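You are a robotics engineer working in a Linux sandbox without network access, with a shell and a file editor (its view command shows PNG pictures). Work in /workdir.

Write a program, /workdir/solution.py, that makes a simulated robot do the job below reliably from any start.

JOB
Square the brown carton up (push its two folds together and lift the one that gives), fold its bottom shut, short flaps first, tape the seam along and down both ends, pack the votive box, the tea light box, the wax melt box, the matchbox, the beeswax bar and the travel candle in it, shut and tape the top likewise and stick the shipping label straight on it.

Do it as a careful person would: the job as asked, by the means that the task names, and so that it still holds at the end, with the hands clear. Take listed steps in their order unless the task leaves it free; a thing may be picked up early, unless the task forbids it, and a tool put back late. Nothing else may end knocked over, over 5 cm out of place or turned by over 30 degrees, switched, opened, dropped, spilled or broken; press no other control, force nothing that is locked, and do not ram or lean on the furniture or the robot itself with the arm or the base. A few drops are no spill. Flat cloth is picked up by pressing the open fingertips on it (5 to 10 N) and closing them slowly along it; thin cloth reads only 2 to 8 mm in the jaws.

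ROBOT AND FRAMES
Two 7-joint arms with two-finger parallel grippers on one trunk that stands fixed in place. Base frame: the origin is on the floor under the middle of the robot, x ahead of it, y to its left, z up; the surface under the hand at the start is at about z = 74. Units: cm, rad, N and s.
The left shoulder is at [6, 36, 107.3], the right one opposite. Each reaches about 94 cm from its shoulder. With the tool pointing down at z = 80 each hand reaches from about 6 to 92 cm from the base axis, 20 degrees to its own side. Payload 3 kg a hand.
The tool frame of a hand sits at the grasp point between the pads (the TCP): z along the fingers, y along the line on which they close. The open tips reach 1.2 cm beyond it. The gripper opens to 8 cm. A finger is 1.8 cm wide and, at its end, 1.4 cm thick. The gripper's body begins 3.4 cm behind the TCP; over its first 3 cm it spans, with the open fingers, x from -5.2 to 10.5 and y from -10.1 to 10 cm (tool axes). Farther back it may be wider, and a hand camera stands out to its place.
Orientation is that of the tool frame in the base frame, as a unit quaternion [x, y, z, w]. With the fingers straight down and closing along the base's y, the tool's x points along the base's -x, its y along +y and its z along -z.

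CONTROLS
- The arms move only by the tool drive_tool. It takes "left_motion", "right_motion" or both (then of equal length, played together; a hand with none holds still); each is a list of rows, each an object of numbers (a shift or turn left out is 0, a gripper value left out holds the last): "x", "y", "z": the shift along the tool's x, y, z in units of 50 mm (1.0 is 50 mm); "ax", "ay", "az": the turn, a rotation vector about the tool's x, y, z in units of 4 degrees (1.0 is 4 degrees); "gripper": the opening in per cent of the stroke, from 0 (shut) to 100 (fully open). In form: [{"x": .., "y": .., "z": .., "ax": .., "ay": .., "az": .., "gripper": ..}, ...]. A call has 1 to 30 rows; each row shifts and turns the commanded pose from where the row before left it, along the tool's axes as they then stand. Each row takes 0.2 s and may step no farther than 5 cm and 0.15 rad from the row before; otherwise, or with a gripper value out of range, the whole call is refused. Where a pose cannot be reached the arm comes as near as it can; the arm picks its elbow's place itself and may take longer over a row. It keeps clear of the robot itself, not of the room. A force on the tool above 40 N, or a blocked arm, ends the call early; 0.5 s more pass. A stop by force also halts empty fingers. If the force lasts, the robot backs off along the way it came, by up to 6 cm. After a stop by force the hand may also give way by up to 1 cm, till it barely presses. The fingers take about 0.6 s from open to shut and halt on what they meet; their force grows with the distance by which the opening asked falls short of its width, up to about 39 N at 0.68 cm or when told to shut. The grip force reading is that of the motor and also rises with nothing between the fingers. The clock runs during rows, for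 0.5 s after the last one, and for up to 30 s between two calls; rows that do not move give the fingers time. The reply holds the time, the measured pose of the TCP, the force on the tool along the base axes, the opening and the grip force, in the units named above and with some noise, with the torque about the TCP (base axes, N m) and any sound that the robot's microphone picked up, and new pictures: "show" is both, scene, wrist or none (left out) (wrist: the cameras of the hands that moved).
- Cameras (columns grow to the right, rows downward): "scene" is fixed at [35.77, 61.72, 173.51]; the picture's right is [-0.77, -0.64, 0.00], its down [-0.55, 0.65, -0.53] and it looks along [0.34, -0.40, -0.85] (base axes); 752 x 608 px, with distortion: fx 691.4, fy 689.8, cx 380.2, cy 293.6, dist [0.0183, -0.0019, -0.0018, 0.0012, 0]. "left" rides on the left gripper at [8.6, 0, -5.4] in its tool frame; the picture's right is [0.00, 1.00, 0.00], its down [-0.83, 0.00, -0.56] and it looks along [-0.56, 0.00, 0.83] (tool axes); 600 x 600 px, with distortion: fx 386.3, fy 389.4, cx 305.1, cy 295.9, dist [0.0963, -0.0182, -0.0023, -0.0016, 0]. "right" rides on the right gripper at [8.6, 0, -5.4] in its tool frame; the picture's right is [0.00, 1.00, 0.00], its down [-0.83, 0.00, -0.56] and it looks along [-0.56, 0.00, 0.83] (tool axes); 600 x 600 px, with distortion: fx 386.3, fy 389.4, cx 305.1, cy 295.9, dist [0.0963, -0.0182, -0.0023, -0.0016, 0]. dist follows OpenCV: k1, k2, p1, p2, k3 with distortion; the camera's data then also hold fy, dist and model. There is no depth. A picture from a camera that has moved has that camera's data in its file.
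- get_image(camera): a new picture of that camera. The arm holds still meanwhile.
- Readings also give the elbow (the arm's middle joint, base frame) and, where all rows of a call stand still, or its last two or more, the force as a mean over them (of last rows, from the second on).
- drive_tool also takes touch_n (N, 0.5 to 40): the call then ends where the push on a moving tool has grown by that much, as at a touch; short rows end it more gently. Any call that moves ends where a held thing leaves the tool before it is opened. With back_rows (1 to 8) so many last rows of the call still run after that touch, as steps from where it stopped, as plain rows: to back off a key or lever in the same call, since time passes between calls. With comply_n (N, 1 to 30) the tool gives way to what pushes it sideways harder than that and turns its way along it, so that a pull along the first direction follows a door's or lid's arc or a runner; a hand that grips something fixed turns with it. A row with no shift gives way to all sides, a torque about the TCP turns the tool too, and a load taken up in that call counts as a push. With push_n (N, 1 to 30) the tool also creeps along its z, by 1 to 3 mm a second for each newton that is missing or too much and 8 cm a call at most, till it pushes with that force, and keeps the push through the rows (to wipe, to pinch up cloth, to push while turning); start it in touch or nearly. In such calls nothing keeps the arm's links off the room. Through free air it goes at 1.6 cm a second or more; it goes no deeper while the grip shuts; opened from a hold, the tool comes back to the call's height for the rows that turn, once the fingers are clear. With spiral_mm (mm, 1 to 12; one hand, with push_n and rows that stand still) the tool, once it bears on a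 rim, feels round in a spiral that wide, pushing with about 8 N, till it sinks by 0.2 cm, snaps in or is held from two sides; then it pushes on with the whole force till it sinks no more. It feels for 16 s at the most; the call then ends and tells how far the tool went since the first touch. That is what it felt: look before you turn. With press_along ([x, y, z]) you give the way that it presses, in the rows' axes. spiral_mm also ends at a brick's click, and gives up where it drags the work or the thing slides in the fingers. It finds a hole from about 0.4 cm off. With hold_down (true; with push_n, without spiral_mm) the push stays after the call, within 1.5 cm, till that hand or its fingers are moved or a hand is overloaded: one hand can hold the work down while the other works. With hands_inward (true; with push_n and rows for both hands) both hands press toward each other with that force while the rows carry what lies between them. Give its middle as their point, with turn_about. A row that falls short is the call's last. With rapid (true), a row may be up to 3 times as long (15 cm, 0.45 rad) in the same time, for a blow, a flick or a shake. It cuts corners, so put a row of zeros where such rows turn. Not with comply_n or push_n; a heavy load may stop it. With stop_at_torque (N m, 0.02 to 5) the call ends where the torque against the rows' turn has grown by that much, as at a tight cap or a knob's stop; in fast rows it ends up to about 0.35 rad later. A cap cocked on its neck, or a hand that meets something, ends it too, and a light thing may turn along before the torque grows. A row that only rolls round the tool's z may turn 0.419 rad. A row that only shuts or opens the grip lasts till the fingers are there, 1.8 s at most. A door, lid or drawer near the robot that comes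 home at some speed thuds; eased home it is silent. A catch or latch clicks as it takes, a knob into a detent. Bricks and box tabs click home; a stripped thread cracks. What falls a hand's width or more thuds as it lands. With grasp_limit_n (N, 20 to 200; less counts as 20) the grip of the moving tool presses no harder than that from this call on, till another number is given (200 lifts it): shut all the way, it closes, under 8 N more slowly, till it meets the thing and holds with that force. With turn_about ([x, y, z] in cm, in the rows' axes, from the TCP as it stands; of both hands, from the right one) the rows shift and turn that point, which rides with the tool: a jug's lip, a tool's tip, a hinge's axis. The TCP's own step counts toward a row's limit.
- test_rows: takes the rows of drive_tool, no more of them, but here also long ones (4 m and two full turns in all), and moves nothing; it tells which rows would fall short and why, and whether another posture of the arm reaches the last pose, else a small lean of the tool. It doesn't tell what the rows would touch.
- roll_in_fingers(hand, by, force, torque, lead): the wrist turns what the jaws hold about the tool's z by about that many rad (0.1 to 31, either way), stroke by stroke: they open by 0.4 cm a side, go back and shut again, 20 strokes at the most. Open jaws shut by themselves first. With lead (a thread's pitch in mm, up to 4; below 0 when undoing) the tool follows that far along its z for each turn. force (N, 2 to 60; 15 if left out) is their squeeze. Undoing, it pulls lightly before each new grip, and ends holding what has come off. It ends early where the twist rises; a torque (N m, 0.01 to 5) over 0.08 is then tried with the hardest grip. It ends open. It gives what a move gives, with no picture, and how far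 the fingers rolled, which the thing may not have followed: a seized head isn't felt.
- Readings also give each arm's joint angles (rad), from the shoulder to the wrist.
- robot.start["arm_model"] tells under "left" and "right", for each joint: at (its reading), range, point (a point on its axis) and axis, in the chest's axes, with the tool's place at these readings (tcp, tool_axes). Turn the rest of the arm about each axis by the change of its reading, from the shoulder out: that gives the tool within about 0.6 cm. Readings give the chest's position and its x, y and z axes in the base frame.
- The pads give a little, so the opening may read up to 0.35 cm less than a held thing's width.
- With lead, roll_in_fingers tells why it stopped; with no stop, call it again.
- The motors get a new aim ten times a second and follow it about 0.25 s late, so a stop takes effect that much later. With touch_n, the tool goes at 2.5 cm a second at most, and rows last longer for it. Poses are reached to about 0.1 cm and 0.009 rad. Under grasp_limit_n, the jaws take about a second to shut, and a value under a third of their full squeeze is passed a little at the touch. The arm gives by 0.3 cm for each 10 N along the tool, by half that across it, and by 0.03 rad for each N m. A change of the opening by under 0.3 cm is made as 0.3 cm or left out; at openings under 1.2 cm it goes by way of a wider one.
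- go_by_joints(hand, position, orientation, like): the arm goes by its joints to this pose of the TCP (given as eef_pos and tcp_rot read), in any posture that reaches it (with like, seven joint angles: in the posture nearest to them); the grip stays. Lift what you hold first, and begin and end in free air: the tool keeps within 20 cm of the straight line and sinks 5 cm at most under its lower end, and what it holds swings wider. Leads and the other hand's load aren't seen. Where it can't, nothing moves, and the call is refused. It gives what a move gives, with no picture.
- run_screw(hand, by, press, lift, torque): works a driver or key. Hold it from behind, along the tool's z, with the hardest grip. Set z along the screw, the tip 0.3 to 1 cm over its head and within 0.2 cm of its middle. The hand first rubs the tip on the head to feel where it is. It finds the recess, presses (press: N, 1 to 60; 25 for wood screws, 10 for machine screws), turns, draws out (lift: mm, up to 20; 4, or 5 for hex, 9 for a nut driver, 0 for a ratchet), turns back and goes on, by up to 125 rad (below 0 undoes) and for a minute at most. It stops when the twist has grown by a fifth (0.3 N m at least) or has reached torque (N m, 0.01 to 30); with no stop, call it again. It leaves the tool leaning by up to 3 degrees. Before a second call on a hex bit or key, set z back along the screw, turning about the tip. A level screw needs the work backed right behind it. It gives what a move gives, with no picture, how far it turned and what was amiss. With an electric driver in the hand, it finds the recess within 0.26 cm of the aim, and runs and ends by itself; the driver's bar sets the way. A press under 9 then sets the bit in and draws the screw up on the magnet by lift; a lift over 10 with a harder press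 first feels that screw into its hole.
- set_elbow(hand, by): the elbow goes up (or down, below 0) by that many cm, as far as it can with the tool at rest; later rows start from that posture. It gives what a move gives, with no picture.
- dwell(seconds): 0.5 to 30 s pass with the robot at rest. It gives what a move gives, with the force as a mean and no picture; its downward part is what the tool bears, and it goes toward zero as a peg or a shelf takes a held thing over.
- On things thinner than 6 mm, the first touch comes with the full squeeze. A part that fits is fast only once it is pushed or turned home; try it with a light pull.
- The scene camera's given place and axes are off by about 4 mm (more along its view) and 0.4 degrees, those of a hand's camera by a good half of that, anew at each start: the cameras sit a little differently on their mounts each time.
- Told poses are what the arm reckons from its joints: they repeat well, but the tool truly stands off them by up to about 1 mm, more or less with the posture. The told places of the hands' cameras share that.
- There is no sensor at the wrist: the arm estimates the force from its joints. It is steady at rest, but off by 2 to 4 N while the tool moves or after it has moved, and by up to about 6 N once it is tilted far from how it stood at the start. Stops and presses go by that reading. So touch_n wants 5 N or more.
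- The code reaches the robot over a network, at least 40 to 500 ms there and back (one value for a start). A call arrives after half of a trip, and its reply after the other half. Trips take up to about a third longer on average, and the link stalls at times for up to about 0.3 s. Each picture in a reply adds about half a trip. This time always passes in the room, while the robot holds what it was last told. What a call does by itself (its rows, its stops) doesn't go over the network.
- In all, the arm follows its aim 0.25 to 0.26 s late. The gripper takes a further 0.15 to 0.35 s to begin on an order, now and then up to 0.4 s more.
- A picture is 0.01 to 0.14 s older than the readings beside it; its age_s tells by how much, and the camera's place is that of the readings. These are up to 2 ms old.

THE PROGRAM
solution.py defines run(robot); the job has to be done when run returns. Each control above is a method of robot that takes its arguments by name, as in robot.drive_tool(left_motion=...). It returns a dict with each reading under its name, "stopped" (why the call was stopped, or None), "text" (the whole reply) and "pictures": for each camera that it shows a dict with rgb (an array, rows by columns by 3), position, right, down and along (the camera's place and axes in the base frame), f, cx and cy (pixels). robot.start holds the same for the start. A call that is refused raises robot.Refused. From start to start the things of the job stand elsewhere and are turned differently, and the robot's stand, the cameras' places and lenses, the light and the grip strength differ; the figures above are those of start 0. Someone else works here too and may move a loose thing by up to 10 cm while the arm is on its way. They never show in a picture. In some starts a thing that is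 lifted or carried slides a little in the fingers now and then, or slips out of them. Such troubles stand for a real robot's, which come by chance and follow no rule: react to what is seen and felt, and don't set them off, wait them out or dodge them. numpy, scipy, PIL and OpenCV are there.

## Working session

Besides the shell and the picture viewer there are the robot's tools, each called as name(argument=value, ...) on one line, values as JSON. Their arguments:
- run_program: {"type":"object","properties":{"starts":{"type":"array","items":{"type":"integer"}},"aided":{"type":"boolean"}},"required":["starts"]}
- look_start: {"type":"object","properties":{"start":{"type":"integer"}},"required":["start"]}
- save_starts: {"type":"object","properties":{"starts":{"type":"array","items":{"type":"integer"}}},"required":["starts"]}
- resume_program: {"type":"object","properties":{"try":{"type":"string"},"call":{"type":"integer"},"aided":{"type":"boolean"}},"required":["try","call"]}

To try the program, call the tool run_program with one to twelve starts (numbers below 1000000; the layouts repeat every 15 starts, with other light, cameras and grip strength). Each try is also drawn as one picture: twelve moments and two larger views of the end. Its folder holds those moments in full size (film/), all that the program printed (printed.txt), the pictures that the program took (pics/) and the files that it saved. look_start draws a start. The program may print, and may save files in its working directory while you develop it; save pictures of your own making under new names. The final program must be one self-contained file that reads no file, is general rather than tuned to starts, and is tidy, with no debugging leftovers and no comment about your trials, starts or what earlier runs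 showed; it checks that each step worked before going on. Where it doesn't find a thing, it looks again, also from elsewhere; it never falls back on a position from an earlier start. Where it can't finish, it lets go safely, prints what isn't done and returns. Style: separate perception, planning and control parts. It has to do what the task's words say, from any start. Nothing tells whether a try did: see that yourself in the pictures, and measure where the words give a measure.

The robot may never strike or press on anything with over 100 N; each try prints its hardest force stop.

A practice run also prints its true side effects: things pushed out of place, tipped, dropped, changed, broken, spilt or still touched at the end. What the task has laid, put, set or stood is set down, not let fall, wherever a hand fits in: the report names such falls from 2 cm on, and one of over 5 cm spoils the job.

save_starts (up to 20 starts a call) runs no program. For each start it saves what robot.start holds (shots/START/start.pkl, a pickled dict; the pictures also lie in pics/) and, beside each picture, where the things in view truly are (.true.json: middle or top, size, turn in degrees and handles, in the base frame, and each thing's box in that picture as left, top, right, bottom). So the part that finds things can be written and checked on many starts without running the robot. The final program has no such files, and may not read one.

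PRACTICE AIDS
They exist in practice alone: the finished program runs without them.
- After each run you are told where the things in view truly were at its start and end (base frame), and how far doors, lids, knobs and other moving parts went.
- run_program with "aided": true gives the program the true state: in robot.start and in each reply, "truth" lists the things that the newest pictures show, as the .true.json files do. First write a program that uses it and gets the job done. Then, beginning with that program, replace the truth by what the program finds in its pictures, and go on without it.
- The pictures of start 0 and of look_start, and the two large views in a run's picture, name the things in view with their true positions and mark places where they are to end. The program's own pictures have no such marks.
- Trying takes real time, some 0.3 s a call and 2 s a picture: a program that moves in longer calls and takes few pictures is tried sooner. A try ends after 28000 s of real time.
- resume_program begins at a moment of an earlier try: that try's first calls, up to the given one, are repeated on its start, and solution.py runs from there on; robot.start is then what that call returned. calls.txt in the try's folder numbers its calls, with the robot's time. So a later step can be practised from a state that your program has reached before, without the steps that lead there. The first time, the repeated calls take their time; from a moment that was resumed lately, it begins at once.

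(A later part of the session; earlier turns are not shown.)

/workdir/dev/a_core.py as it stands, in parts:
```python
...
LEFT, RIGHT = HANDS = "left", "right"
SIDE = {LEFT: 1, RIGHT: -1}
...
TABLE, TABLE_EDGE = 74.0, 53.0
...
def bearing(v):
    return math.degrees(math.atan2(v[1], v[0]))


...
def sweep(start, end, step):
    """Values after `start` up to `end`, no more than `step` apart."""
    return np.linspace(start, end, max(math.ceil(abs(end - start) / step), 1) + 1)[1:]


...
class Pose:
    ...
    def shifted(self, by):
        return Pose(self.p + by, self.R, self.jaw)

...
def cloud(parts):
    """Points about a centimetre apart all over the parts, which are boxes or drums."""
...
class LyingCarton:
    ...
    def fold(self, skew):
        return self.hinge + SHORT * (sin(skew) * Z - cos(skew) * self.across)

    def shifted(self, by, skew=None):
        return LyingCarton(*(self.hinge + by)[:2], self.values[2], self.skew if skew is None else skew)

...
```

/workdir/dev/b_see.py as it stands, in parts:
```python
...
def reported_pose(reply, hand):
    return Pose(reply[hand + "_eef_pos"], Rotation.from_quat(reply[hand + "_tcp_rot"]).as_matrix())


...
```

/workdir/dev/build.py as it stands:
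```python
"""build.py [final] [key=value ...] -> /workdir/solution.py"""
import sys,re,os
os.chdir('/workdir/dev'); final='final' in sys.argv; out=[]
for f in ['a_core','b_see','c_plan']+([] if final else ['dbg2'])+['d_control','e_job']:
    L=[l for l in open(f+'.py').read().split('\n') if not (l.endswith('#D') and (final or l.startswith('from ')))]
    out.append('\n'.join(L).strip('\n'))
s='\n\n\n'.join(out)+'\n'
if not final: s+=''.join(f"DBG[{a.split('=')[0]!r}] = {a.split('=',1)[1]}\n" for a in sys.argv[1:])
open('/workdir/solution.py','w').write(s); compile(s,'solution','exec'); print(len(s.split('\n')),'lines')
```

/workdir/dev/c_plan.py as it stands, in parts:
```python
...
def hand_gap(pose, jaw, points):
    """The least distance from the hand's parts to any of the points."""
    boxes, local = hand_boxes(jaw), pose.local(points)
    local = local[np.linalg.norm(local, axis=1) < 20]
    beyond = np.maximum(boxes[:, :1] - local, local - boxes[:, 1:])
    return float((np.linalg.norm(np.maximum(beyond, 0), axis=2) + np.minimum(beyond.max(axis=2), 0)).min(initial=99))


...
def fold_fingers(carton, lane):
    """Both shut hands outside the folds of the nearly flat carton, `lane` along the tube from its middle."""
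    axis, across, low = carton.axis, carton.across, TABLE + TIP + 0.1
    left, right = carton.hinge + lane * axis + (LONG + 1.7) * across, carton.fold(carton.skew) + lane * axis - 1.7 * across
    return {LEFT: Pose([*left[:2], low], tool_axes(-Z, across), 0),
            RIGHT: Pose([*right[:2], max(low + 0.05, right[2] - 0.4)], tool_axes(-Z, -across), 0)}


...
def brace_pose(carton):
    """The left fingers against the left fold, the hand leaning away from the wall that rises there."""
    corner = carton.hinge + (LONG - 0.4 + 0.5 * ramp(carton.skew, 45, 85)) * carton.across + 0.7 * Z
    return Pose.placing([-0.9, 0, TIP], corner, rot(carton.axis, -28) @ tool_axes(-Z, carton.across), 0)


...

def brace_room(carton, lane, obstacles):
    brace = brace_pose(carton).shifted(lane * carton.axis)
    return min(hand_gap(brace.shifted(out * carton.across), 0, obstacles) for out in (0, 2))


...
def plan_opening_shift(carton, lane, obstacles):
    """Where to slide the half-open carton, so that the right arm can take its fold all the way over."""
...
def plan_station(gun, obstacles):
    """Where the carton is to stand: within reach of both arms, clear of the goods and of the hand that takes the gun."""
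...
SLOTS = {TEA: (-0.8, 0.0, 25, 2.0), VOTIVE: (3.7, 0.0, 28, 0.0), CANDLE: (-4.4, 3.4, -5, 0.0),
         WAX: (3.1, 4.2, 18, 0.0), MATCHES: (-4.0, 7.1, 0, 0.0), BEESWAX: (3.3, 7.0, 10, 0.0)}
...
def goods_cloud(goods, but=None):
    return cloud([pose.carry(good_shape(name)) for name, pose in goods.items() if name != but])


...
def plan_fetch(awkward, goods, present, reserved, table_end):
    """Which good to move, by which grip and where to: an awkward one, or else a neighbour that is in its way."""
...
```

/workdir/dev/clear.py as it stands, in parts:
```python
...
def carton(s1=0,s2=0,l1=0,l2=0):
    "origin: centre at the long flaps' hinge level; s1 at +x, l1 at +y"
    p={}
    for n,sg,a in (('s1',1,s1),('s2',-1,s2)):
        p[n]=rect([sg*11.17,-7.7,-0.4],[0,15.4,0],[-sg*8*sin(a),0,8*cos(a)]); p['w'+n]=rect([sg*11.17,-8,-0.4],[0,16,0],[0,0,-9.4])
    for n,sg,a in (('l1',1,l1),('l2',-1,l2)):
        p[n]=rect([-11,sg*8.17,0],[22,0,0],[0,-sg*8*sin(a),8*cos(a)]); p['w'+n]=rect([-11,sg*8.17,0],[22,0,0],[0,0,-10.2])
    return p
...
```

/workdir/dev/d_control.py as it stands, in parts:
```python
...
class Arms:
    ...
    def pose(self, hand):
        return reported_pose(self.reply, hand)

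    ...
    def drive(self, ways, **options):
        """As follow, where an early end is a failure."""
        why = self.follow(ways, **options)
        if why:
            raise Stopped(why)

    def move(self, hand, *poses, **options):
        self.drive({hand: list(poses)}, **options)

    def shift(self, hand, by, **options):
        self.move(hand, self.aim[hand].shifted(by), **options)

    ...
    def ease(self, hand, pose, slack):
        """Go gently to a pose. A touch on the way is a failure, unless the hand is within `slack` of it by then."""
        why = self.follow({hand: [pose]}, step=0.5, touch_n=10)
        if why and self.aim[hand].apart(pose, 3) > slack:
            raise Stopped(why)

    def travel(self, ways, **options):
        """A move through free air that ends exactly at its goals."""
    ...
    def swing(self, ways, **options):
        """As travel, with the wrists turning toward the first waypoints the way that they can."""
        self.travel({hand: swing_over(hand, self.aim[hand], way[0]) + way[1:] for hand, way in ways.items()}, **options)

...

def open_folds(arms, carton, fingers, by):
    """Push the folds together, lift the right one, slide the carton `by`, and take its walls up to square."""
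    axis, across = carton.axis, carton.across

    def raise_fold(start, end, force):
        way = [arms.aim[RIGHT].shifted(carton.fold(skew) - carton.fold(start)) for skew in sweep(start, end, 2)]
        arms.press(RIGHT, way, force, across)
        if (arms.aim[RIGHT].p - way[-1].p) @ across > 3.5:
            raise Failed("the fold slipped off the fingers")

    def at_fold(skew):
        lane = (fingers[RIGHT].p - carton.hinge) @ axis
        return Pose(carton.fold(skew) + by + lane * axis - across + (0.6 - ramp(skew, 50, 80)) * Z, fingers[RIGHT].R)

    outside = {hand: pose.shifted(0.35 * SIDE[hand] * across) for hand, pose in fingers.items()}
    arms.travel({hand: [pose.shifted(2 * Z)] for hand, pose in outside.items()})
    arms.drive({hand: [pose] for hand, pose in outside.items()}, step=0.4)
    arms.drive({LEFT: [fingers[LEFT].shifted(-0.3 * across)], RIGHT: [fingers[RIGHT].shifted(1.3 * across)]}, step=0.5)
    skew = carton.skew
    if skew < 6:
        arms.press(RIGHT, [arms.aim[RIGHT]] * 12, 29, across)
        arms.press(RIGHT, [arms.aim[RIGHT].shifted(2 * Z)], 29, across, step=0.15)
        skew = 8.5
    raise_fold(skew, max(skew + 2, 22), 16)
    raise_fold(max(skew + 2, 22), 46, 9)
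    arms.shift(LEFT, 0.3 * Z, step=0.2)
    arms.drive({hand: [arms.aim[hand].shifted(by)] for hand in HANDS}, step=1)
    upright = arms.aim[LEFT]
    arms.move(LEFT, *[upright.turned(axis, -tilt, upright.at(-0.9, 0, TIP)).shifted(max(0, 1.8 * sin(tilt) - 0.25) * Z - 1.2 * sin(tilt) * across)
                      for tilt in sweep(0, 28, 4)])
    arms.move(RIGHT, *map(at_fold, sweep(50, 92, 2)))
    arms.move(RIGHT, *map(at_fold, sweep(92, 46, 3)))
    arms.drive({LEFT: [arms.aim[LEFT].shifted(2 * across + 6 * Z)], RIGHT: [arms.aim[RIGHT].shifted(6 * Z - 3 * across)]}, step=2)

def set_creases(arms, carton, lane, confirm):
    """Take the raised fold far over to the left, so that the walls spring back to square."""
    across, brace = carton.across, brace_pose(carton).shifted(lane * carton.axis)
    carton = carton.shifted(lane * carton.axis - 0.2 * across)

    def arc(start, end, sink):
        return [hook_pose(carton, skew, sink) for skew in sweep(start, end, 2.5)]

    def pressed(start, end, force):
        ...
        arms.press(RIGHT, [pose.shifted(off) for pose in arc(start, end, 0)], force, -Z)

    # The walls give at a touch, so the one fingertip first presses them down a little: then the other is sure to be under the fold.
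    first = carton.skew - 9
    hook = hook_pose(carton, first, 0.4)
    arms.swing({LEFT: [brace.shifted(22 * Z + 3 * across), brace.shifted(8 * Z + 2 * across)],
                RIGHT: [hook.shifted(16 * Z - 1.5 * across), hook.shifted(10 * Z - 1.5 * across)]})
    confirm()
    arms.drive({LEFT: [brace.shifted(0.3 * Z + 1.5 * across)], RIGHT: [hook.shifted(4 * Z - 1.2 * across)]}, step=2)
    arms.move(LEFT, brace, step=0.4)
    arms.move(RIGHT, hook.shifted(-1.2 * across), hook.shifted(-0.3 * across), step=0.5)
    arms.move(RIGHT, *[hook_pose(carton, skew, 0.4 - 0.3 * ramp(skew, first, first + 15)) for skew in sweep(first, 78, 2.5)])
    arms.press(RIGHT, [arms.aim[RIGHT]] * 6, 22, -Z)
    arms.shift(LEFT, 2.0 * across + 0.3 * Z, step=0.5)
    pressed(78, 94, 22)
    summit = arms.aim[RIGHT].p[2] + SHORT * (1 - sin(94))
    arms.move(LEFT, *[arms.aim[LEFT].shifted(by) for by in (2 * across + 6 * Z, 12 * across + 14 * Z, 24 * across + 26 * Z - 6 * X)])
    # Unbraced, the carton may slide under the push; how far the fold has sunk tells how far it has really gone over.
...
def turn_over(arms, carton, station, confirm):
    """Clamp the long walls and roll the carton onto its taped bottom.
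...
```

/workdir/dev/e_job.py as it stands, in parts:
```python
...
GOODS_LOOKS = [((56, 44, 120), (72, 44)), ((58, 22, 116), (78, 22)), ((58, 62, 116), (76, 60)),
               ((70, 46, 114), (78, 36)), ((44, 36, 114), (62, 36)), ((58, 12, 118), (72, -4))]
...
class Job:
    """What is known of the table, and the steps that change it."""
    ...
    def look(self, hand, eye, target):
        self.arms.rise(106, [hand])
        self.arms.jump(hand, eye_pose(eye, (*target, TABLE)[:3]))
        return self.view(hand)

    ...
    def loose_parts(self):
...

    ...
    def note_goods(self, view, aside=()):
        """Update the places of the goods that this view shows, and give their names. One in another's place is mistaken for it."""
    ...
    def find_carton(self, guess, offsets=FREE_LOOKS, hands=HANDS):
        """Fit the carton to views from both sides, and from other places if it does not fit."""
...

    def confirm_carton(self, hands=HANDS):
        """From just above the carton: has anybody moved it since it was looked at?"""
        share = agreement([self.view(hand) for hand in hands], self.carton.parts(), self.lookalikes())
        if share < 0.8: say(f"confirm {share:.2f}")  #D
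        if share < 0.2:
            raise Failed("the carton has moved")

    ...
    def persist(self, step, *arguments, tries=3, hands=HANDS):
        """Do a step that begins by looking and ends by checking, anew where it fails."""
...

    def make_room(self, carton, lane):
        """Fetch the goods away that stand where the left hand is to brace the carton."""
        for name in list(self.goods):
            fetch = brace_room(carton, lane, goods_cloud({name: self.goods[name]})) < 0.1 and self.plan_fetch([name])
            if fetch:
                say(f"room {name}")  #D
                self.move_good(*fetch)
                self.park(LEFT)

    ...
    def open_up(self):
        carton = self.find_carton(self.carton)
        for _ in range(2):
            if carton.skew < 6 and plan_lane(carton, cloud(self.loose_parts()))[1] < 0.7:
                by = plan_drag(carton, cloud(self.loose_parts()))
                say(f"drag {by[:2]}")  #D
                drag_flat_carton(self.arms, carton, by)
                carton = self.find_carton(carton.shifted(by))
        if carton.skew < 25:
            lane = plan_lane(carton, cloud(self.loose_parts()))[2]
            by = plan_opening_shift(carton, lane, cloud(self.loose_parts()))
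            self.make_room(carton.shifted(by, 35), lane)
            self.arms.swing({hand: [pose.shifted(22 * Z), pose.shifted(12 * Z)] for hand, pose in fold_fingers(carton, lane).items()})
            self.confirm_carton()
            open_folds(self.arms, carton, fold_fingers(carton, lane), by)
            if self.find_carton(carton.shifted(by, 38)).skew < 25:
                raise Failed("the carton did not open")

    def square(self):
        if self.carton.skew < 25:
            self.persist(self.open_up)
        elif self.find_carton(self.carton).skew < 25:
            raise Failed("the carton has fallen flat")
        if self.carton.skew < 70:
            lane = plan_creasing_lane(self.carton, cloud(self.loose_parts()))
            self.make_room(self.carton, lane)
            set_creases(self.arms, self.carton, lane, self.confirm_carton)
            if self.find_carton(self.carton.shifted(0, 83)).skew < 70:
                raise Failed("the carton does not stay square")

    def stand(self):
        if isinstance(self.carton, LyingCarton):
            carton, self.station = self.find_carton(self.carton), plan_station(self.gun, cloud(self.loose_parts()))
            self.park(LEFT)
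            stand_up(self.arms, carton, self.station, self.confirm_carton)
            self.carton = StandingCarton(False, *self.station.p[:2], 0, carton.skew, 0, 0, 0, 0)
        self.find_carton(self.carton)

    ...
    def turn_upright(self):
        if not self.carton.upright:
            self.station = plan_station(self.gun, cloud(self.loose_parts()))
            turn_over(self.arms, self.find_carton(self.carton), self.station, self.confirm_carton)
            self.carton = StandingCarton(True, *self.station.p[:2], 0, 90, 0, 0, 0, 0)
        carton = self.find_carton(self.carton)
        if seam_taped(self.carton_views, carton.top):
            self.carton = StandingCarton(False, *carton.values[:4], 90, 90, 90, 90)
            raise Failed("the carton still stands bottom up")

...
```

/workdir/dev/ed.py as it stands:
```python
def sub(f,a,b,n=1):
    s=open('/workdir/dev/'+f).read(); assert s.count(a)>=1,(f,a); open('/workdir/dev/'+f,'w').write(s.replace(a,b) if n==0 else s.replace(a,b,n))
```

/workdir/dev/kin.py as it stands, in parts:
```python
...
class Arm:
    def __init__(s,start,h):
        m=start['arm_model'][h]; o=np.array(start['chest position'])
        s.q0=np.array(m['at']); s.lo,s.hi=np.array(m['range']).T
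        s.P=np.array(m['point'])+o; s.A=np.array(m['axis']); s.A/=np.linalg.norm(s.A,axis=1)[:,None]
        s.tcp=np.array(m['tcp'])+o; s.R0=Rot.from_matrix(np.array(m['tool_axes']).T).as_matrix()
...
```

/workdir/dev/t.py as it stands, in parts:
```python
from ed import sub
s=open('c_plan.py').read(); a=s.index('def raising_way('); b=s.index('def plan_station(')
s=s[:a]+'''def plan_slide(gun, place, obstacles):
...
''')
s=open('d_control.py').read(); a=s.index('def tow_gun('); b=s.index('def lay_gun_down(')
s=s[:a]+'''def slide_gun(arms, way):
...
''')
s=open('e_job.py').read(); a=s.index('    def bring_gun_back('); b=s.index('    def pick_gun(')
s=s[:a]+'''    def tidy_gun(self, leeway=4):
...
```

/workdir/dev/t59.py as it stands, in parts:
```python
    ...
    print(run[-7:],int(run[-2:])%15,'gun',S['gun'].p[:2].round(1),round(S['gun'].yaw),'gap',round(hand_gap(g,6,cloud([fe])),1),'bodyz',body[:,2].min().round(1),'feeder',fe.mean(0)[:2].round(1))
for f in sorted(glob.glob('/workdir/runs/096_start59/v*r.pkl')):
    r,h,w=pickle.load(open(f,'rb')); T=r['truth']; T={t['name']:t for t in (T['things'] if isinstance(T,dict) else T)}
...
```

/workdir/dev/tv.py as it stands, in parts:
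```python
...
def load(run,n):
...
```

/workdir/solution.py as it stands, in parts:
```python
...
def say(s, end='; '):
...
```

```bash
cd /workdir/dev; mkdir -p ../bak/pre106; cp a_core.py b_see.py c_plan.py d_control.py e_job.py ../bak/pre106/; cat > p_.py <<'EOF'
from ed import sub
sub('c_plan.py', '''def brace_room(carton, lane, obstacles):
    brace = brace_pose(carton).shifted(lane * carton.axis)
    return min(hand_gap(brace.shifted(out * carton.across), 0, obstacles) for out in (0, 2))
''', '''def brace_way(carton, lane):
    return [brace_pose(carton).shifted(lane * carton.axis + out * carton.across) for out in (0, 2)]


def brace_room(carton, lane, obstacles):
    return min(hand_gap(pose, 0, obstacles) for pose in brace_way(carton, lane))
''')
sub('d_control.py', '''    def raise_fold(start, end, force):
        way = [arms.aim[RIGHT].shifted(carton.fold(skew) - carton.fold(start)) for skew in sweep(start, end, 2)]''',
'''    def raise_fold(start, end, force, step):
        way = [arms.aim[RIGHT].shifted(carton.fold(skew) - carton.fold(start)) for skew in sweep(start, end, step)]''')
sub('d_control.py', '''    raise_fold(skew, max(skew + 2, 22), 16)
    raise_fold(max(skew + 2, 22), 46, 9)''', '''    raise_fold(skew, max(skew + 2, 22), 16, 1)
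    raise_fold(max(skew + 2, 22), 46, 9, 2)''')
sub('d_control.py', '''    arms.travel({hand: [pose.shifted(2 * Z)] for hand, pose in outside.items()})
    arms.drive({hand: [pose] for hand, pose in outside.items()}, step=0.4)
''', '''    arms.travel({LEFT: [outside[LEFT].shifted(5.5 * Z)], RIGHT: [outside[RIGHT].shifted(2 * Z)]})
    arms.ease(LEFT, outside[LEFT], 0.4)
    arms.move(LEFT, outside[LEFT])
    arms.move(RIGHT, outside[RIGHT], step=0.4)
''')
sub('d_control.py', '''def set_creases(arms, carton, lane, confirm):''', '''def release_folds(arms, across):
    """Let the carton spring open between the hands, which would otherwise take it up with them."""
    arms.shift(RIGHT, -(1.5 + 0.4 * (arms.aim[RIGHT].p[2] - TABLE)) * across, step=0.5)


def set_creases(arms, carton, lane, confirm):''')
sub('d_control.py', '''    arms.drive({LEFT: [brace.shifted(0.3 * Z + 1.5 * across)], RIGHT: [hook.shifted(4 * Z - 1.2 * across)]}, step=2)
''', '''    arms.drive({LEFT: [brace.shifted(5.5 * Z + 2 * across)], RIGHT: [hook.shifted(4 * Z - 1.2 * across)]}, step=2)
    arms.ease(LEFT, brace.shifted(0.3 * Z + 1.5 * across), 0.6)
''')
sub('e_job.py', '''    def confirm_carton(self, hands=HANDS):''', '''    def find_carton_and_goods(self, guess):
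        """As find_carton, and first see whether anybody has moved a good next to it."""
        self.note_goods(self.look(LEFT, *GOODS_LOOKS[0]), SLOTS)
        return self.find_carton(guess)

    def confirm_carton(self, hands=HANDS):''')
sub('e_job.py', '''    def make_room(self, carton, lane):
        """Fetch the goods away that stand where the left hand is to brace the carton."""
        for name in list(self.goods):
            fetch = brace_room(carton, lane, goods_cloud({name: self.goods[name]})) < 0.1 and self.plan_fetch([name])
''', '''    def make_room(self, poses):
        """Fetch the goods away that are in the way of the shut left hand at these poses."""
        for name in list(self.goods):
            good = goods_cloud({name: self.goods[name]})
            fetch = min(hand_gap(pose, 0, good) for pose in poses) < 0.1 and self.plan_fetch([name])
''')
sub('e_job.py', '''        carton = self.find_carton(self.carton)
        for _ in range(2):
            if carton.skew < 6''', '''        carton = self.find_carton_and_goods(self.carton)
        for _ in range(2):
            if carton.skew < 6''')
sub('e_job.py', '''                carton = self.find_carton(carton.shifted(by))
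''', '''                carton = self.find_carton_and_goods(carton.shifted(by))
''')
sub('e_job.py', '''            by = plan_opening_shift(carton, lane, cloud(self.loose_parts()))
            self.make_room(carton.shifted(by, 35), lane)
            self.arms.swing({hand: [pose.shifted(22 * Z), pose.shifted(12 * Z)] for hand, pose in fold_fingers(carton, lane).items()})
            self.confirm_carton()
            open_folds(self.arms, carton, fold_fingers(carton, lane), by)
            if self.find_carton(carton.shifted(by, 38)).skew < 25:
''', '''            fingers, by = fold_fingers(carton, lane), plan_opening_shift(carton, lane, cloud(self.loose_parts()))
            self.make_room([fingers[LEFT], *brace_way(carton.shifted(by, 35), lane)])
            self.arms.swing({hand: [pose.shifted(22 * Z), pose.shifted(12 * Z)] for hand, pose in fingers.items()})
            self.confirm_carton()
            self.put_back = lambda: release_folds(self.arms, carton.across)
            open_folds(self.arms, carton, fingers, by)
            self.put_back = None
            if self.find_carton_and_goods(carton.shifted(by, 38)).skew < 25:
''')
sub('e_job.py', '''        elif self.find_carton(self.carton).skew < 25:''', '''        elif self.find_carton_and_goods(self.carton).skew < 25:''')
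sub('e_job.py', '''            self.make_room(self.carton, lane)''', '''            self.make_room(brace_way(self.carton, lane))''')
sub('e_job.py', '''            carton, self.station = self.find_carton(self.carton), plan_station(''', '''            carton, self.station = self.find_carton_and_goods(self.carton), plan_station(''')
sub('e_job.py', '''            self.station = plan_station(self.gun, cloud(self.loose_parts()))
            turn_over(self.arms, self.find_carton(self.carton), self.station, self.confirm_carton)
''', '''            carton, self.station = self.find_carton_and_goods(self.carton), plan_station(self.gun, cloud(self.loose_parts()))
            turn_over(self.arms, carton, self.station, self.confirm_carton)
''')
EOF
./rp p_.py; python build.py "until='stand it'"; cat x_drop3.py | head -42; grep -n "def ease" -A6 d_control.py; ls ../runs/103_start1/state* ../runs/103_start0/state*
```

```text
2422 lines
real_approach=Taping.approach
def run(robot):
    rng=np.random.default_rng(int(abs(robot.start['left_eef_pos'][0]*1000+robot.start['right_eef_pos'][1]*77)))
    job=Job(robot); left=[0]
    def approach(self):
        if left[0]<=0: return real_approach(self)
        left[0]-=1
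        arms, start = self.arms, self.gun(*self.START)
        low = carried_low(Pose(start.p - 4 * self.e2, rot(self.e1, -40) @ start.R), self.grip, 1.0)
        leaning = Pose(start.p - 4 * self.e2 - 5 * Z, low.R)
        arms.move(RIGHT, *gun_turn(arms.aim[RIGHT], low.R, self.grip, 0.3), step=2.5, turn=5)
        rows=arms._fill({RIGHT:[beside(self.top, low), low, leaning, start]},3.5,7.5)[RIGHT]
        k=int(rng.integers(max(len(rows)-12,1),len(rows)-3))
        say(f"\nDROP {k}/{len(rows)} {rows[k].p.round()}")
        arms.follow({RIGHT:rows[:k-2]+[p.opened(3.4) for p in rows[k-2:k+1]]},step=4.5,turn=8)
        arms.call('dwell',seconds=1.5); arms.move(RIGHT,arms.aim[RIGHT].backed(4)); arms.set_jaw(RIGHT,0)
        raise Stopped('forced drop')
    real_find=Job.find_gun; 
    def find_gun(self,hands=HANDS):
        try: real_find(self,hands)
        except Failed:
            T=[s.get('red tape gun') for s in DBG['shots']]; say('LOST '+str([(np.round(t['centre'],1),t['yaw']) for t in T if t][:1]))
            if LEFT in hands: raise SystemExit
            raise
    Job.find_gun=find_gun; Taping.approach=approach
    real_tidy=Job.tidy_gun; budget=[14]
    def tidy(self,*a):
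        budget[0]-=1
        if budget[0]<0: raise SystemExit
        try: real_tidy(self,*a)
        except OutOfReach:
            if len(a)<2: raise SystemExit
            raise
    Job.tidy_gun=tidy
    try:
        for s in (job.survey,job.square,job.stand): job.persist(s)
        left[0]=2; stage(job,'shut and tape the bottom'); job.seal(); job.persist(job.tidy_gun); job.persist(job.turn_upright)
        left[0]=2; stage(job,'shut and tape the top'); job.seal()
    except SystemExit: say('EXIT')
    except Failed as why: say('F '+str(why)[:60])
112:    def ease(self, hand, pose, slack):
113-        """Go gently to a pose. A touch on the way is a failure, unless the hand is within `slack` of it by then."""
114-        why = self.follow({hand: [pose]}, step=0.5, touch_n=10)
115-        if why and self.aim[hand].apart(pose, 3) > slack:
116-            raise Stopped(why)
117-
118-    def travel(self, ways, **options):ls: cannot access '../runs/103_start1/state*': No such file or directory
ls: cannot access '../runs/103_start0/state*': No such file or directory
```

```bash
cd /workdir/dev; cat > p_.py <<'EOF'
from ed import sub
sub('d_control.py', '''    outside = {hand: pose.shifted(0.35 * SIDE[hand] * across) for hand, pose in fingers.items()}
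    arms.travel({LEFT: [outside[LEFT].shifted(5.5 * Z)], RIGHT: [outside[RIGHT].shifted(2 * Z)]})
    arms.ease(LEFT, outside[LEFT], 0.4)
    arms.move(LEFT, outside[LEFT])
    arms.move(RIGHT, outside[RIGHT], step=0.4)
''', '')
sub('d_control.py', '''def open_folds(arms, carton, fingers, by):''', '''def lower_to_folds(arms, fingers, across):
    left, right = fingers[LEFT].shifted(0.35 * across), fingers[RIGHT].shifted(-0.35 * across)
    arms.travel({LEFT: [left.shifted(5.5 * Z)], RIGHT: [right.shifted(2 * Z)]})
    arms.ease(LEFT, left, 0.4)
    arms.drive({LEFT: [left], RIGHT: [right]}, step=0.4)


def open_folds(arms, carton, fingers, by):''')
sub('e_job.py', '''            self.put_back = lambda: release_folds''', '''            lower_to_folds(self.arms, fingers, carton.across)
            self.put_back = lambda: release_folds''')
EOF
./rp p_.py; cat > x_sq.py <<'EOF'
def run(robot):
    job=Job(robot)
    try:
        for s in (job.survey,job.square,job.stand): job.persist(s)
        say('OK')
    except Failed as why: say('F '+str(why)[:60])
EOF
python build.py; cat x_sq.py >> ../solution.py; grep -n "class LyingCarton" -A30 a_core.py
```

```text
2424 lines
205:class LyingCarton:
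206-    """The tube on its front wall: `hinge` is the middle of that wall's right crease, `axis` runs from bottom to top."""
207-
208-    def __init__(self, x, y, yaw, skew):
209-        self.values, self.skew = [x, y, yaw, skew], skew
210-        self.hinge, self.axis, self.across = np.array([x, y, TABLE + CARD]), heading(yaw), heading(yaw + 90)
211-
212-    def fold(self, skew):
213-        return self.hinge + SHORT * (sin(skew) * Z - cos(skew) * self.across)
214-
215-    def shifted(self, by, skew=None):
216-        return LyingCarton(*(self.hinge + by)[:2], self.values[2], self.skew if skew is None else skew)
217-
218-    @property
219-    def middle(self):
220-        return (self.hinge + self.fold(self.skew) + LONG * self.across) / 2
221-
222-    def parts(self):
223-        frame = Pose(self.middle, np.column_stack([-self.across, Z, -self.axis]))
224-        return [frame.carry(part) for part in tube_parts(self.skew, [0] * 4, [0] * 4)]
225-
226-
227-class StandingCarton:
228-    """The tube on end, either on its open top flaps or on its shut bottom; x runs along the seam, away from the robot."""
229-
230-    def __init__(self, upright, x, y, yaw, skew, *flaps):
231-        self.upright, self.values, self.skew, self.flaps = upright, [x, y, yaw, skew, *flaps], skew, np.array(flaps)
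232-        self.rim = Pose.level(x, y, TABLE + DEPTH + (0 if upright else FLAP), yaw)
233-        self.top, self.floor = self.rim.shifted(CARD * Z), self.rim.at_height(TABLE + 0.4)
234-
235-    def with_flaps(self, short, long):
```

run_program(starts=[0,1], aided=true)

```text
start 0: the program ran to its end; ended at 212 s after 119 calls; force stops 0; side effects: none; picture: runs/106_start0/film.png
truly, at the start (base frame, cm): brown carton middle [65.7, 14.7, 74.2], turned -67.0 degrees; votive box middle [60.0, 33.2, 76.1], turned 134.0 degrees; brown carton inside top [61.6, 12.9, 82.3], turned -67.0 degrees; tea light box middle [83.7, 56.4, 75.7], turned -113.0 degrees; wax melt box middle [70.6, 45.7, 75.4], turned 22.0 degrees; matchbox middle [72.3, 35.0, 74.9], turned -101.0 degrees; beeswax bar middle [84.7, 29.0, 75.1], turned 24.0 degrees; travel candle middle [54.7, 49.6, 75.8], turned 47.0 degrees; shipping label middle [84.8, -36.6, 81.5], turned -86.0 degrees; brown carton back bottom flap middle [63.5, -3.6, 75.1], turned to 0.0 degrees (shut 90.0, open 0.0); brown carton back wall middle [72.0, 0.0, 75.1], turned to 178.0 degrees (shut 90.0, open 0.0); brown carton front bottom flap middle [57.3, 11.1, 74.2], turned to 0.0 degrees (shut 90.0, open 0.0); brown carton left bottom flap middle [56.5, 14.0, 74.8], turned to 0.0 degrees (shut 90.0, open 0.0); brown carton back top flap middle [80.4, 3.5, 75.1], turned to 0.0 degrees (shut 90.0, open 0.0); brown carton left wall middle [64.5, 17.4, 74.8], turned to 2.0 degrees (shut 90.0, open 0.0); red tape gun middle [80.3, -19.6, 76.9], turned -4.0 degrees
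truly, at the end (base frame, cm): brown carton middle [46.5, -23.7, 0.2], turned -40.0 degrees; votive box middle [60.0, 33.2, 76.1], turned 134.0 degrees; tea light box middle [83.7, 56.4, 75.7], turned -113.0 degrees; wax melt box middle [70.6, 45.7, 75.4], turned 22.0 degrees; matchbox middle [72.3, 35.0, 74.9], turned -101.0 degrees; beeswax bar middle [84.7, 29.0, 75.1], turned 24.0 degrees; travel candle middle [54.7, 49.6, 75.8], turned 47.0 degrees; shipping label middle [84.8, -36.6, 81.5], turned -86.0 degrees; red tape gun middle [80.3, -19.6, 76.9], turned -4.0 degrees
truly, parts that move: brown carton back bottom flap turns from 90 (shut) to 0 (open) degrees: 0 at the start, -1.4 to 1.5 on the way, -1.4 at the end; brown carton back wall turns from 90 (shut) to 0 (open) degrees: 178 at the start, 45 to 178 on the way, 102.1 at the end; brown carton front bottom flap turns from 90 (shut) to 0 (open) degrees: 0 at the start, 0 to 0.5 on the way, 0.5 at the end; brown carton left bottom flap turns from 90 (shut) to 0 (open) degrees: 0 at the start, 0 to 0 on the way, -0 at the end; brown carton back top flap turns from 90 (shut) to 0 (open) degrees: 0 at the start, 0 to 0.1 on the way, 0.1 at the end; brown carton left wall turns from 90 (shut) to 0 (open) degrees: 2 at the start, 2 to 110 on the way, 78 at the end; brown carton right bottom flap turns from 90 (shut) to 0 (open) degrees: -0 at the start, -0 to 0.1 on the way, 0.1 at the end; brown carton left top flap turns from 90 (shut) to 0 (open) degrees: 0 at the start, 0 to 0 on the way, -0 at the end
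Trying again: right hand out of reach, approached as far as the arm can: row 7 (row 7: joint 5 at its end (1 is at the shoulder); short by 0.3 cm and 0.0 rad)
Trying again: the carton is not where or as it should be

start 1: the program ran to its end; ended at 215 s after 104 calls; force stops 0; side effects: none; picture: runs/106_start1/film.png
truly, at the start (base frame, cm): brown carton middle [73.0, 18.0, 74.2], turned -90.0 degrees; votive box middle [73.2, 57.1, 76.1], turned 25.0 degrees; brown carton inside top [68.5, 18.0, 82.3], turned -90.0 degrees; tea light box middle [73.5, 46.4, 75.7], turned -29.0 degrees; wax melt box middle [85.4, 47.4, 75.4], turned -173.0 degrees; matchbox middle [67.3, 34.0, 74.9], turned -155.0 degrees; beeswax bar middle [86.1, 36.8, 75.1], turned -153.0 degrees; travel candle middle [65.2, 56.2, 75.8], turned 12.0 degrees; shipping label middle [77.5, -34.0, 81.5], turned -90.0 degrees; red tape gun middle [73.9, -19.1, 76.9], turned 10.0 degrees; brown carton right bottom flap middle [64.3, -1.0, 74.5], turned to -0.0 degrees (shut 90.0, open 0.0); brown carton right wall middle [73.0, -1.0, 74.5], turned to 2.0 degrees (shut 90.0, open 0.0); brown carton back bottom flap middle [63.9, 2.0, 75.1], turned to 0.0 degrees (shut 90.0, open 0.0); brown carton back wall middle [73.0, 2.0, 75.1], turned to 178.0 degrees (shut 90.0, open 0.0); brown carton right top flap middle [81.7, -1.0, 74.5], turned to -0.0 degrees (shut 90.0, open 0.0); brown carton back top flap middle [82.1, 2.0, 75.1], turned to 0.0 degrees (shut 90.0, open 0.0)
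truly, at the end (base frame, cm): brown carton middle [64.5, 16.0, 87.1], turned 180.0 degrees; votive box middle [73.2, 57.1, 76.1], turned 25.0 degrees; wax melt box middle [85.4, 47.4, 75.4], turned -173.0 degrees; beeswax bar middle [86.1, 36.8, 75.1], turned -153.0 degrees; travel candle middle [65.2, 56.2, 75.8], turned 12.0 degrees; shipping label middle [77.5, -34.0, 81.5], turned -90.0 degrees; brown carton back bottom flap middle [61.8, -0.1, 96.3], turned to -0.1 degrees (shut 90.0, open 0.0); brown carton right bottom flap middle [51.9, 8.0, 95.9], turned to -0.0 degrees (shut 90.0, open 0.0); brown carton front bottom flap middle [64.5, 16.0, 96.3], turned to 0.0 degrees (shut 90.0, open 0.0); brown carton back wall middle [61.8, -0.1, 87.1], turned to 99.6 degrees (shut 90.0, open 0.0); brown carton right wall middle [51.9, 8.0, 87.1], turned to 80.4 degrees (shut 90.0, open 0.0); brown carton left bottom flap middle [74.3, 7.8, 95.9], turned to -0.0 degrees (shut 90.0, open 0.0); brown carton back top flap middle [61.8, -0.1, 78.0], turned to 0.1 degrees (shut 90.0, open 0.0); brown carton right top flap middle [51.9, 8.0, 78.4], turned to 0.0 degrees (shut 90.0, open 0.0); brown carton left wall middle [74.3, 7.8, 87.1], turned to 80.4 degrees (shut 90.0, open 0.0); brown carton front top flap middle [64.5, 16.0, 78.0], turned to 0.2 degrees (shut 90.0, open 0.0)
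truly, parts that move: brown carton right bottom flap turns from 90 (shut) to 0 (open) degrees: -0 at the start, -0 to -0 on the way, -0 at the end; brown carton right wall turns from 90 (shut) to 0 (open) degrees: 2 at the start, 2 to 135 on the way, 80.4 at the end; brown carton back bottom flap turns from 90 (shut) to 0 (open) degrees: 0 at the start, -2.5 to 1.6 on the way, -0.1 at the end; brown carton back wall turns from 90 (shut) to 0 (open) degrees: 178 at the start, 45 to 178 on the way, 99.6 at the end; brown carton right top flap turns from 90 (shut) to 0 (open) degrees: -0 at the start, -0 to -0 on the way, 0 at the end; brown carton back top flap turns from 90 (shut) to 0 (open) degrees: 0 at the start, 0 to 0.1 on the way, 0.1 at the end; brown carton left bottom flap turns from 90 (shut) to 0 (open) degrees: 0 at the start, 0 to 0 on the way, -0 at the end; brown carton front bottom flap turns from 90 (shut) to 0 (open) degrees: 0 at the start, 0 to 0 on the way, 0 at the end
```

```bash
cd /workdir/dev; cat ../runs/106_start0/log.txt | head -4 | cut -c1-1200; echo; cat ../runs/106_start1/log.txt | cut -c1-800; cat ../runs/106_start0/printed.txt; sed -n 15,75p ../runs/106_start0/calls.txt | tr '\n' ';'
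```

```text
end 68.0; C12 70,5,23 s2; C18 70,4,23 s2; C46 69,-5,23 s44; sunk0.39; slid-0.3,-0.0; C72 70,-7,23 s81; C78 70,-7,23 s81; !85 stand_up: right hand out of reach, approached as far as the arm can: row 7 (row 7: joint 5 at its end (1 is at the shoulder); short by 0.3 c; 
FAILED@85 right hand out of reach, approached as far as the arm can: row 7 (row  stand:2212 stand_up:1450 shift:1269 move:1266;  L[44.0,46.0,110.0]F[0,0,0]w8.0 R[56.7,-4.0,104.0]F[3,5,1]w0.3; ~!93 jump<look<find_carton<find_carton_and_goods: right hand out of reach, approached as far as the arm can: row 1 (row 1: joint 1, 5 at its end (1 is at the shoulder); short by 3.; C@97 q0.14 80.7,-10.1,78,89 e23.4,16.0,28,11; C@101 q0.22 74.5,-8.0,90,106; C@105 q0.16 70.8,-12.2,71,74; 
FAILED@105 the carton is not where or as it should be stand:2210 find_carton_and_goods:1972;  L[61.3,20.3,109.5]F[1,-1,0]w8.0 R[61.3,-16.8,109.5]F[-1,2,0]w8.0; C@111 q0.22 73.3,-9.6,84,102; C@115 q0.23 75.0,-8.0,92,107; C@119 q0.14 70.7,-12.1,70,73; F the carton is not where or as it should be; 

end 67.5; C11 73,7,0 s2; C17 73,7,0 s2; drag [-12.   0.]; C29 62,7,1 s2; C56 60,-4,1 s45; sunk0.34; slid-0.2,-0.1; C81 60,-7,2 s81; C87 60,-7,1 s81; C104 63,8,-0 s80; OK; 
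Trying again: right hand out of reach, approached as far as the arm can: row 7 (row 7: joint 5 at its end (1 is at the shoulder); short by 0.3 cm and 0.0 rad)
Trying again: the carton is not where or as it should be
15 20.4 s go_by_joints;16 20.6 s get_image;17 22.4 s go_by_joints;18 22.6 s get_image;19 27.3 s drive_tool;20 28.2 s drive_tool;21 28.4 s get_image;22 28.7 s get_image;23 30.2 s drive_tool;24 33.3 s drive_tool;25 35.2 s drive_tool;26 36.7 s drive_tool;27 39.8 s drive_tool;28 43.3 s drive_tool;29 46.8 s drive_tool;30 49.9 s drive_tool;31 51.0 s drive_tool;32 53.6 s drive_tool;33 55.7 s drive_tool;34 60.6 s drive_tool;35 64.5 s drive_tool;36 66.0 s drive_tool;37 68.1 s drive_tool;38 70.7 s go_by_joints;39 72.2 s drive_tool;40 72.4 s get_image;41 74.7 s go_by_joints;42 74.9 s get_image;43 76.5 s drive_tool;44 79.0 s go_by_joints;45 80.5 s drive_tool;46 80.6 s get_image;47 83.6 s drive_tool;48 84.5 s drive_tool;49 84.6 s get_image;50 85.0 s get_image;51 86.7 s drive_tool;52 89.6 s drive_tool;53 91.0 s drive_tool;54 93.7 s drive_tool;55 98.0 s drive_tool;56 99.9 s drive_tool;57 101.6 s drive_tool;58 103.7 s drive_tool;59 107.4 s drive_tool;60 108.7 s drive_tool;61 112.2 s drive_tool;62 116.3 s drive_tool;63 118.2 s drive_tool;64 119.4 s drive_tool;65 121.2 s drive_tool;66 123.4 s go_by_joints;67 124.9 s drive_tool;68 125.1 s get_image;69 126.5 s drive_tool;70 128.9 s go_by_joints;71 130.4 s drive_tool;72 130.6 s get_image;73 133.7 s go_by_joints;74 133.9 s get_image;75 137.2 s go_by_joints;
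```

View /workdir/runs/106_start0/film.png

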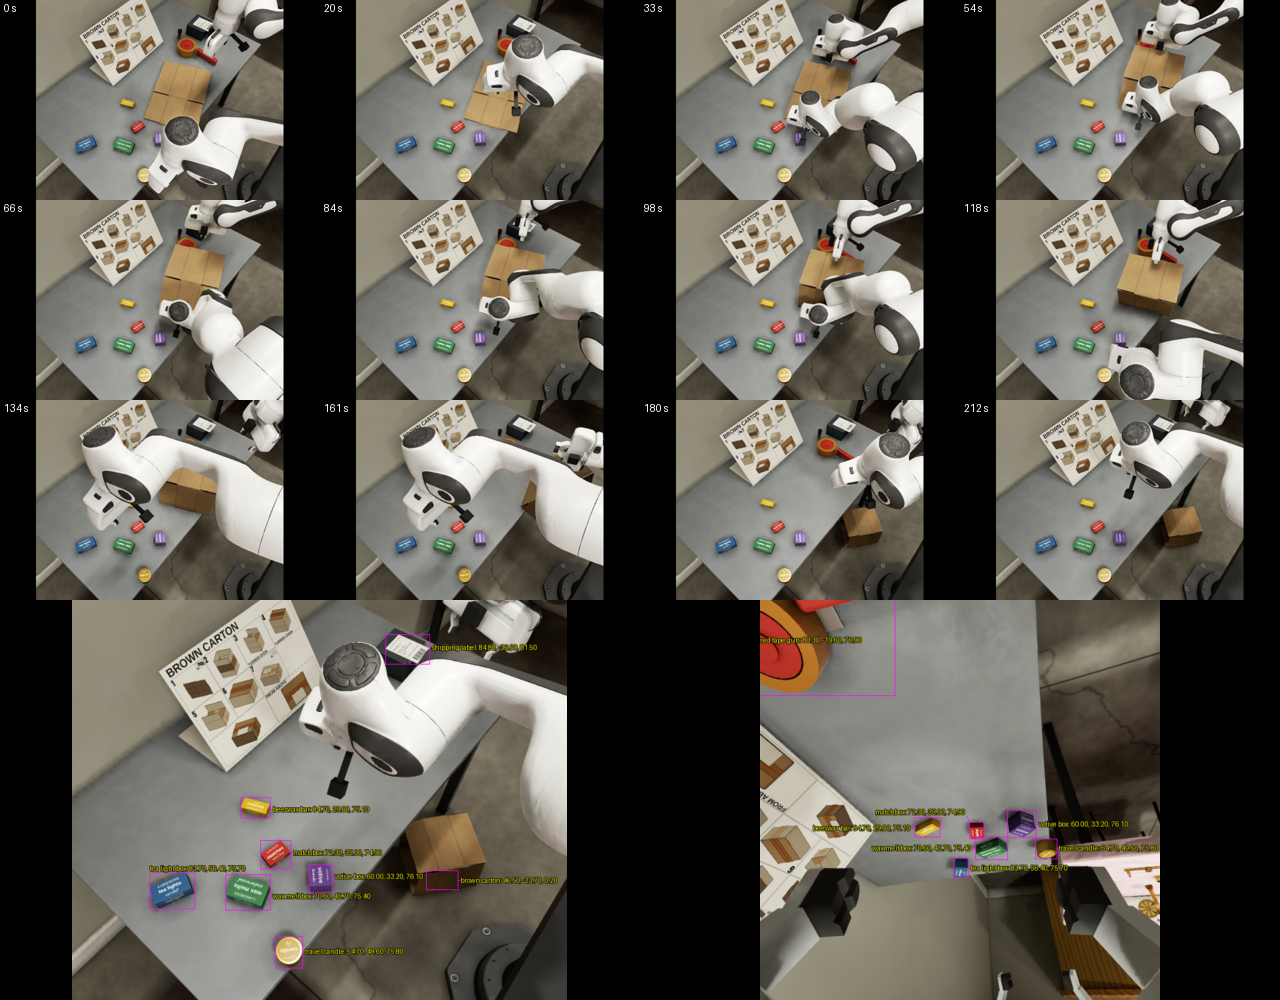

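```bash
cd /workdir/dev; cat > t_.py <<'EOF'
import glob,pickle,re,numpy as np,os
from a_core import *
from b_see import reported_pose
for d in sorted(glob.glob('../runs/106_*')+glob.glob('../runs/100_*')+glob.glob('../runs/098_*')+glob.glob('../runs/103_*')):
    for f in sorted(glob.glob(d+'/v*r.pkl')):
        if int(f[-8:-5])>200: break
        r=pickle.load(open(f,'rb'))[0]; P=reported_pose(r,'right')
        if abs(P.R[2,2])<0.05 and P.p[2]<95 and P.p[0]<60:
            print(d[8:],f[-8:-5],P.p.round(),round(bearing(P.R[:,2])),np.degrees(r['right_joint angles']).round().astype(int),np.round(r['right_elbow'])); break
r=pickle.load(open('../shots/0/start.pkl','rb'))
print([np.degrees(j['range']).round() for j in r['arm_model']['right']['joints']] if 'joints' in r['arm_model']['right'] else r['arm_model']['right'])
EOF
./rp t_.py; grep -l "out of reach" ../runs/09[4-9]*/log.txt ../runs/10*/log.txt | while read f; do grep -o "![0-9]* [a-z_<]*: [a-z]* hand out of reach[^;]*;[^;]*" $f | cut -c1-200 | sed "s|^|${f:8:11} |"; done | tail -30
```

```text
098_start77 083 [47. -2. 90.] 14 [  60   19   -7  148 -140   78   83] [ 16. -21. 134.]
098_start78 102 [55. -2. 90.] 9 [ -80  -41  127  133 -130   54   97] [  8. -11. 128.]
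098_start79 101 [43. -7. 90.] -7 [  31   21   29  150 -116   94   75] [ 20. -23. 134.]
098_start80 103 [43. -1. 90.] 0 [  31   25   32  145 -122   94   72] [ 21. -22. 133.]
098_start81 119 [44. 13. 90.] 2 [  34   38   36  124 -125   96   60] [ 24. -18. 128.]
098_start82 125 [49. -2. 90.] 7 [  39   21   13  145 -136   83   76] [ 19. -23. 134.]
098_start83 106 [48.  3. 91.] 2 [  37   27   22  135 -126   87   69] [ 21. -21. 132.]
098_start84 091 [49. -2. 90.] 1 [  27   25   26  142 -131   88   72] [ 22. -24. 133.]
098_start85 122 [50.  4. 90.] -1 [ -66  -49  122  128 -100   47   81] [  2.  -9. 125.]
098_start86 083 [43.  0. 90.] 1 [  35   24   29  144 -121   93   72] [ 20. -22. 133.]
098_start87 123 [50.  4. 90.] -9 [  13   43   48  128 -129  105   57] [ 30. -24. 126.]
098_start88 093 [49.  1. 90.] 6 [  33   25   22  140 -134   86   72] [ 21. -22. 133.]
100_start89 147 [46.  1. 90.] -4 [  35   27   26  138 -120   92   70] [ 21. -21. 132.]
100_start90 072 [51. -6. 90.] 23 [  90   27  -46  149 -155   72  103] [ 12. -16. 133.]
100_start91 083 [44.  2. 90.] 0 [  35   27   29  140 -121   92   69] [ 21. -21. 132.]
100_start92 082 [47.  0. 90.] 13 [  45   21    9  144 -139   81   78] [ 19. -22. 134.]
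100_start93 099 [55. -2. 90.] 10 [ -82  -41  129  133 -132   55   98] [  9. -11. 128.]
100_start94 102 [44. -7. 90.] -8 [  31   21   28  150 -116   94   76] [ 19. -23. 134.]
103_start2 083 [47. -1. 90.] 13 [  44   20    9  147 -140   81   79] [ 18. -22. 134.]
103_start3 083 [55. -2. 90.] 9 [ -81  -40  128  133 -132   55   97] [  9. -11. 128.]
103_start5 082 [44. -1. 90.] 0 [  27   26   34  144 -125   94   70] [ 22. -23. 133.]
103_start7 085 [45. -6. 90.] 6 [  39   17   15  153 -133   87   80] [ 18. -24. 135.]
106_start0 082 [51. -6. 90.] 23 [  55   19  -15  150 -162   77   91] [ 18. -23. 135.]
106_start1 091 [43.  2. 90.] 1 [  32   27   32  142 -122   94   70] [ 21. -21. 132.]
{'at': [0.46391, 0.26093, 0.08796, 1.77151, -0.02583, 1.1102, 0.5599], 'range': [[-2.86234, 2.86234], [-1.72788, 1.72788], [-2.86234, 2.86234], [0.10472, 3.03687], [-2.86234, 2.86234], [-0.57596, 3.12414], [-3.64774, 2.07694]], 'point': [[6.0, -36.0, 0.0], [6.0, -36.0, 0.0], [13.29, -32.35, 30.53], [20.07, -28.15, 28.41], [52.43, -8.11, 18.73], [52.43, -8.11, 18.73], [59.88, -3.43, 8.03]], 'axis': [[0.0, 0.0, 1.0], [-0.4474, 0.8943, 0.0], [0.2308, 0.1155, 0.9661], [-0.5216, 0.8529, 0.0227], [0.7589, 0.4759, -0.4445], [-0.5315, 0.8471, -0.0004], [0.0003, -0.0003, -1.0]], 'slides': [False, False, False, False, False, False, False], 'tcp': [59.89, -3.44, -1.97], 'tool_axes': [[-1.0, -0.0004, -0.0003], [-0.0004, 1.0, -0.0003], [0.0003, -0.0003, -1.0]]}
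099_start1/ !150 _go_by_joints: right hand out of reach, approached as far as the arm can: row 24 (row 24: the arm is stretched; short by 0.2 cm and 0.087 rad)
099_start10 !155 _go_by_joints: right hand out of reach, approached as far as the arm can: row 24 (row 24: the arm is stretched; short by 0.2 cm and 0.105 rad)
099_start11 !276 _go_by_joints: right hand out of reach, approached as far as the arm can: row 27 (row 27: the arm is stretched; short by 0.2 cm and 0.105 rad)
099_start2/ !156 _go_by_joints: right hand out of reach, approached as far as the arm can: row 16 (row 16: the arm is stretched; short by 2.5 cm and 0.07 rad)
099_start4/ !155 _go_by_joints: right hand out of reach, approached as far as the arm can: row 16 (row 16: the arm is stretched; short by 2.6 cm and 0.07 rad)
099_start5/ !295 _go_by_joints: right hand out of reach, approached as far as the arm can: row 27 (row 27: the arm is stretched; short by 0.2 cm and 0.052 rad)
099_start6/ !155 _go_by_joints: right hand out of reach, approached as far as the arm can: row 16 (row 16: the arm is stretched; short by 2.5 cm and 0.07 rad)
099_start7/ !154 _go_by_joints: right hand out of reach, approached as far as the arm can: row 16 (row 16: the arm is stretched; short by 2.5 cm and 0.07 rad)
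099_start8/ !155 _go_by_joints: right hand out of reach, approached as far as the arm can: row 16 (row 16: the arm is stretched; short by 2.4 cm and 0.07 rad)
099_start9/ !271 _go_by_joints: right hand out of reach, approached as far as the arm can: row 27 (row 27: the arm is stretched; short by 0.2 cm and 0.105 rad)
102_start91 !211 shut_long_flaps<shut: right hand out of reach, approached as far as the arm can: row 12 (row 12: joint 5 at its end (1 is at the shoulder); short by 0.8
102_start91 !216 rise<let_go<seal: right hand out of reach, approached as far as the arm can: row 1 (row 1: joint 5 at its end (1 is at the shoulder); short by 1.2 c
102_start91 !220 rise<look<find_carton<shut: right hand out of reach, approached as far as the arm can: row 1 (row 1: joint 5 at its end (1 is at the shoulder); short by 2.1 c
102_start91 !221 jump<look<find_carton<shut: right hand out of reach, approached as far as the arm can: row 1 (row 1: joint 5 at its end (1 is at the shoulder); short by 3.7 c
102_start91 !241 shut_long_flaps<shut: right hand out of reach, approached as far as the arm can: row 12 (row 12: joint 5 at its end (1 is at the shoulder); short by 0.8
102_start91 !246 rise<let_go<seal: right hand out of reach, approached as far as the arm can: row 1 (row 1: joint 5 at its end (1 is at the shoulder); short by 0.4 c
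102_start91 !250 rise<look<find_carton<shut: right hand out of reach, approached as far as the arm can: row 1 (row 1: joint 1, 5 at its end (1 is at the shoulder); short by 0.
102_start91 !251 jump<look<find_carton<shut: right hand out of reach, approached as far as the arm can: row 1 (row 1: joint 1, 5 at its end (1 is at the shoulder); short by 3.
102_start91 !289 approach<start_tape: right hand out of reach, approached as far as the arm can: row 4 (row 4: the arm is stretched; short by 1.2 cm and 0.0 rad)
102_start91 !312 approach<start_tape: right hand out of reach, approached as far as the arm can: row 3 (row 3: the arm is stretched; short by 0.5 cm and 0.0 rad)
102_start91 !336 approach<start_tape: right hand out of reach, approached as far as the arm can: row 3 (row 3: the arm is stretched; short by 0.5 cm and 0.0 rad)
102_start91 !359 approach<start_tape: right hand out of reach, approached as far as the arm can: row 3 (row 3: the arm is stretched; short by 0.6 cm and 0.0 rad)
102_start91 !383 approach<start_tape: right hand out of reach, approached as far as the arm can: row 3 (row 3: the arm is stretched; short by 0.4 cm and 0.0 rad)
102_start91 !415 approach<start_tape: right hand out of reach, approached as far as the arm can: row 3 (row 3: the arm is stretched; short by 1.2 cm and 0.0 rad)
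102_start91 !439 approach<start_tape: right hand out of reach, approached as far as the arm can: row 4 (row 4: the arm is stretched; short by 3.4 cm and 0.0 rad)
102_start91 !462 approach<start_tape: right hand out of reach, approached as far as the arm can: row 4 (row 4: the arm is stretched; short by 3.5 cm and 0.0 rad)
102_start91 !486 approach<start_tape: right hand out of reach, approached as far as the arm can: row 3 (row 3: the arm is stretched; short by 0.3 cm and 0.0 rad)
102_start91 !509 approach<start_tape: right hand out of reach, approached as far as the arm can: row 4 (row 4: the arm is stretched; short by 3.5 cm and 0.0 rad)
106_start0/ !85 stand_up: right hand out of reach, approached as far as the arm can: row 7 (row 7: joint 5 at its end (1 is at the shoulder); short by 0.3 c
106_start0/ !93 jump<look<find_carton<find_carton_and_goods: right hand out of reach, approached as far as the arm can: row 1 (row 1: joint 1, 5 at its end (1 is at the shoulder); short by 3.
```

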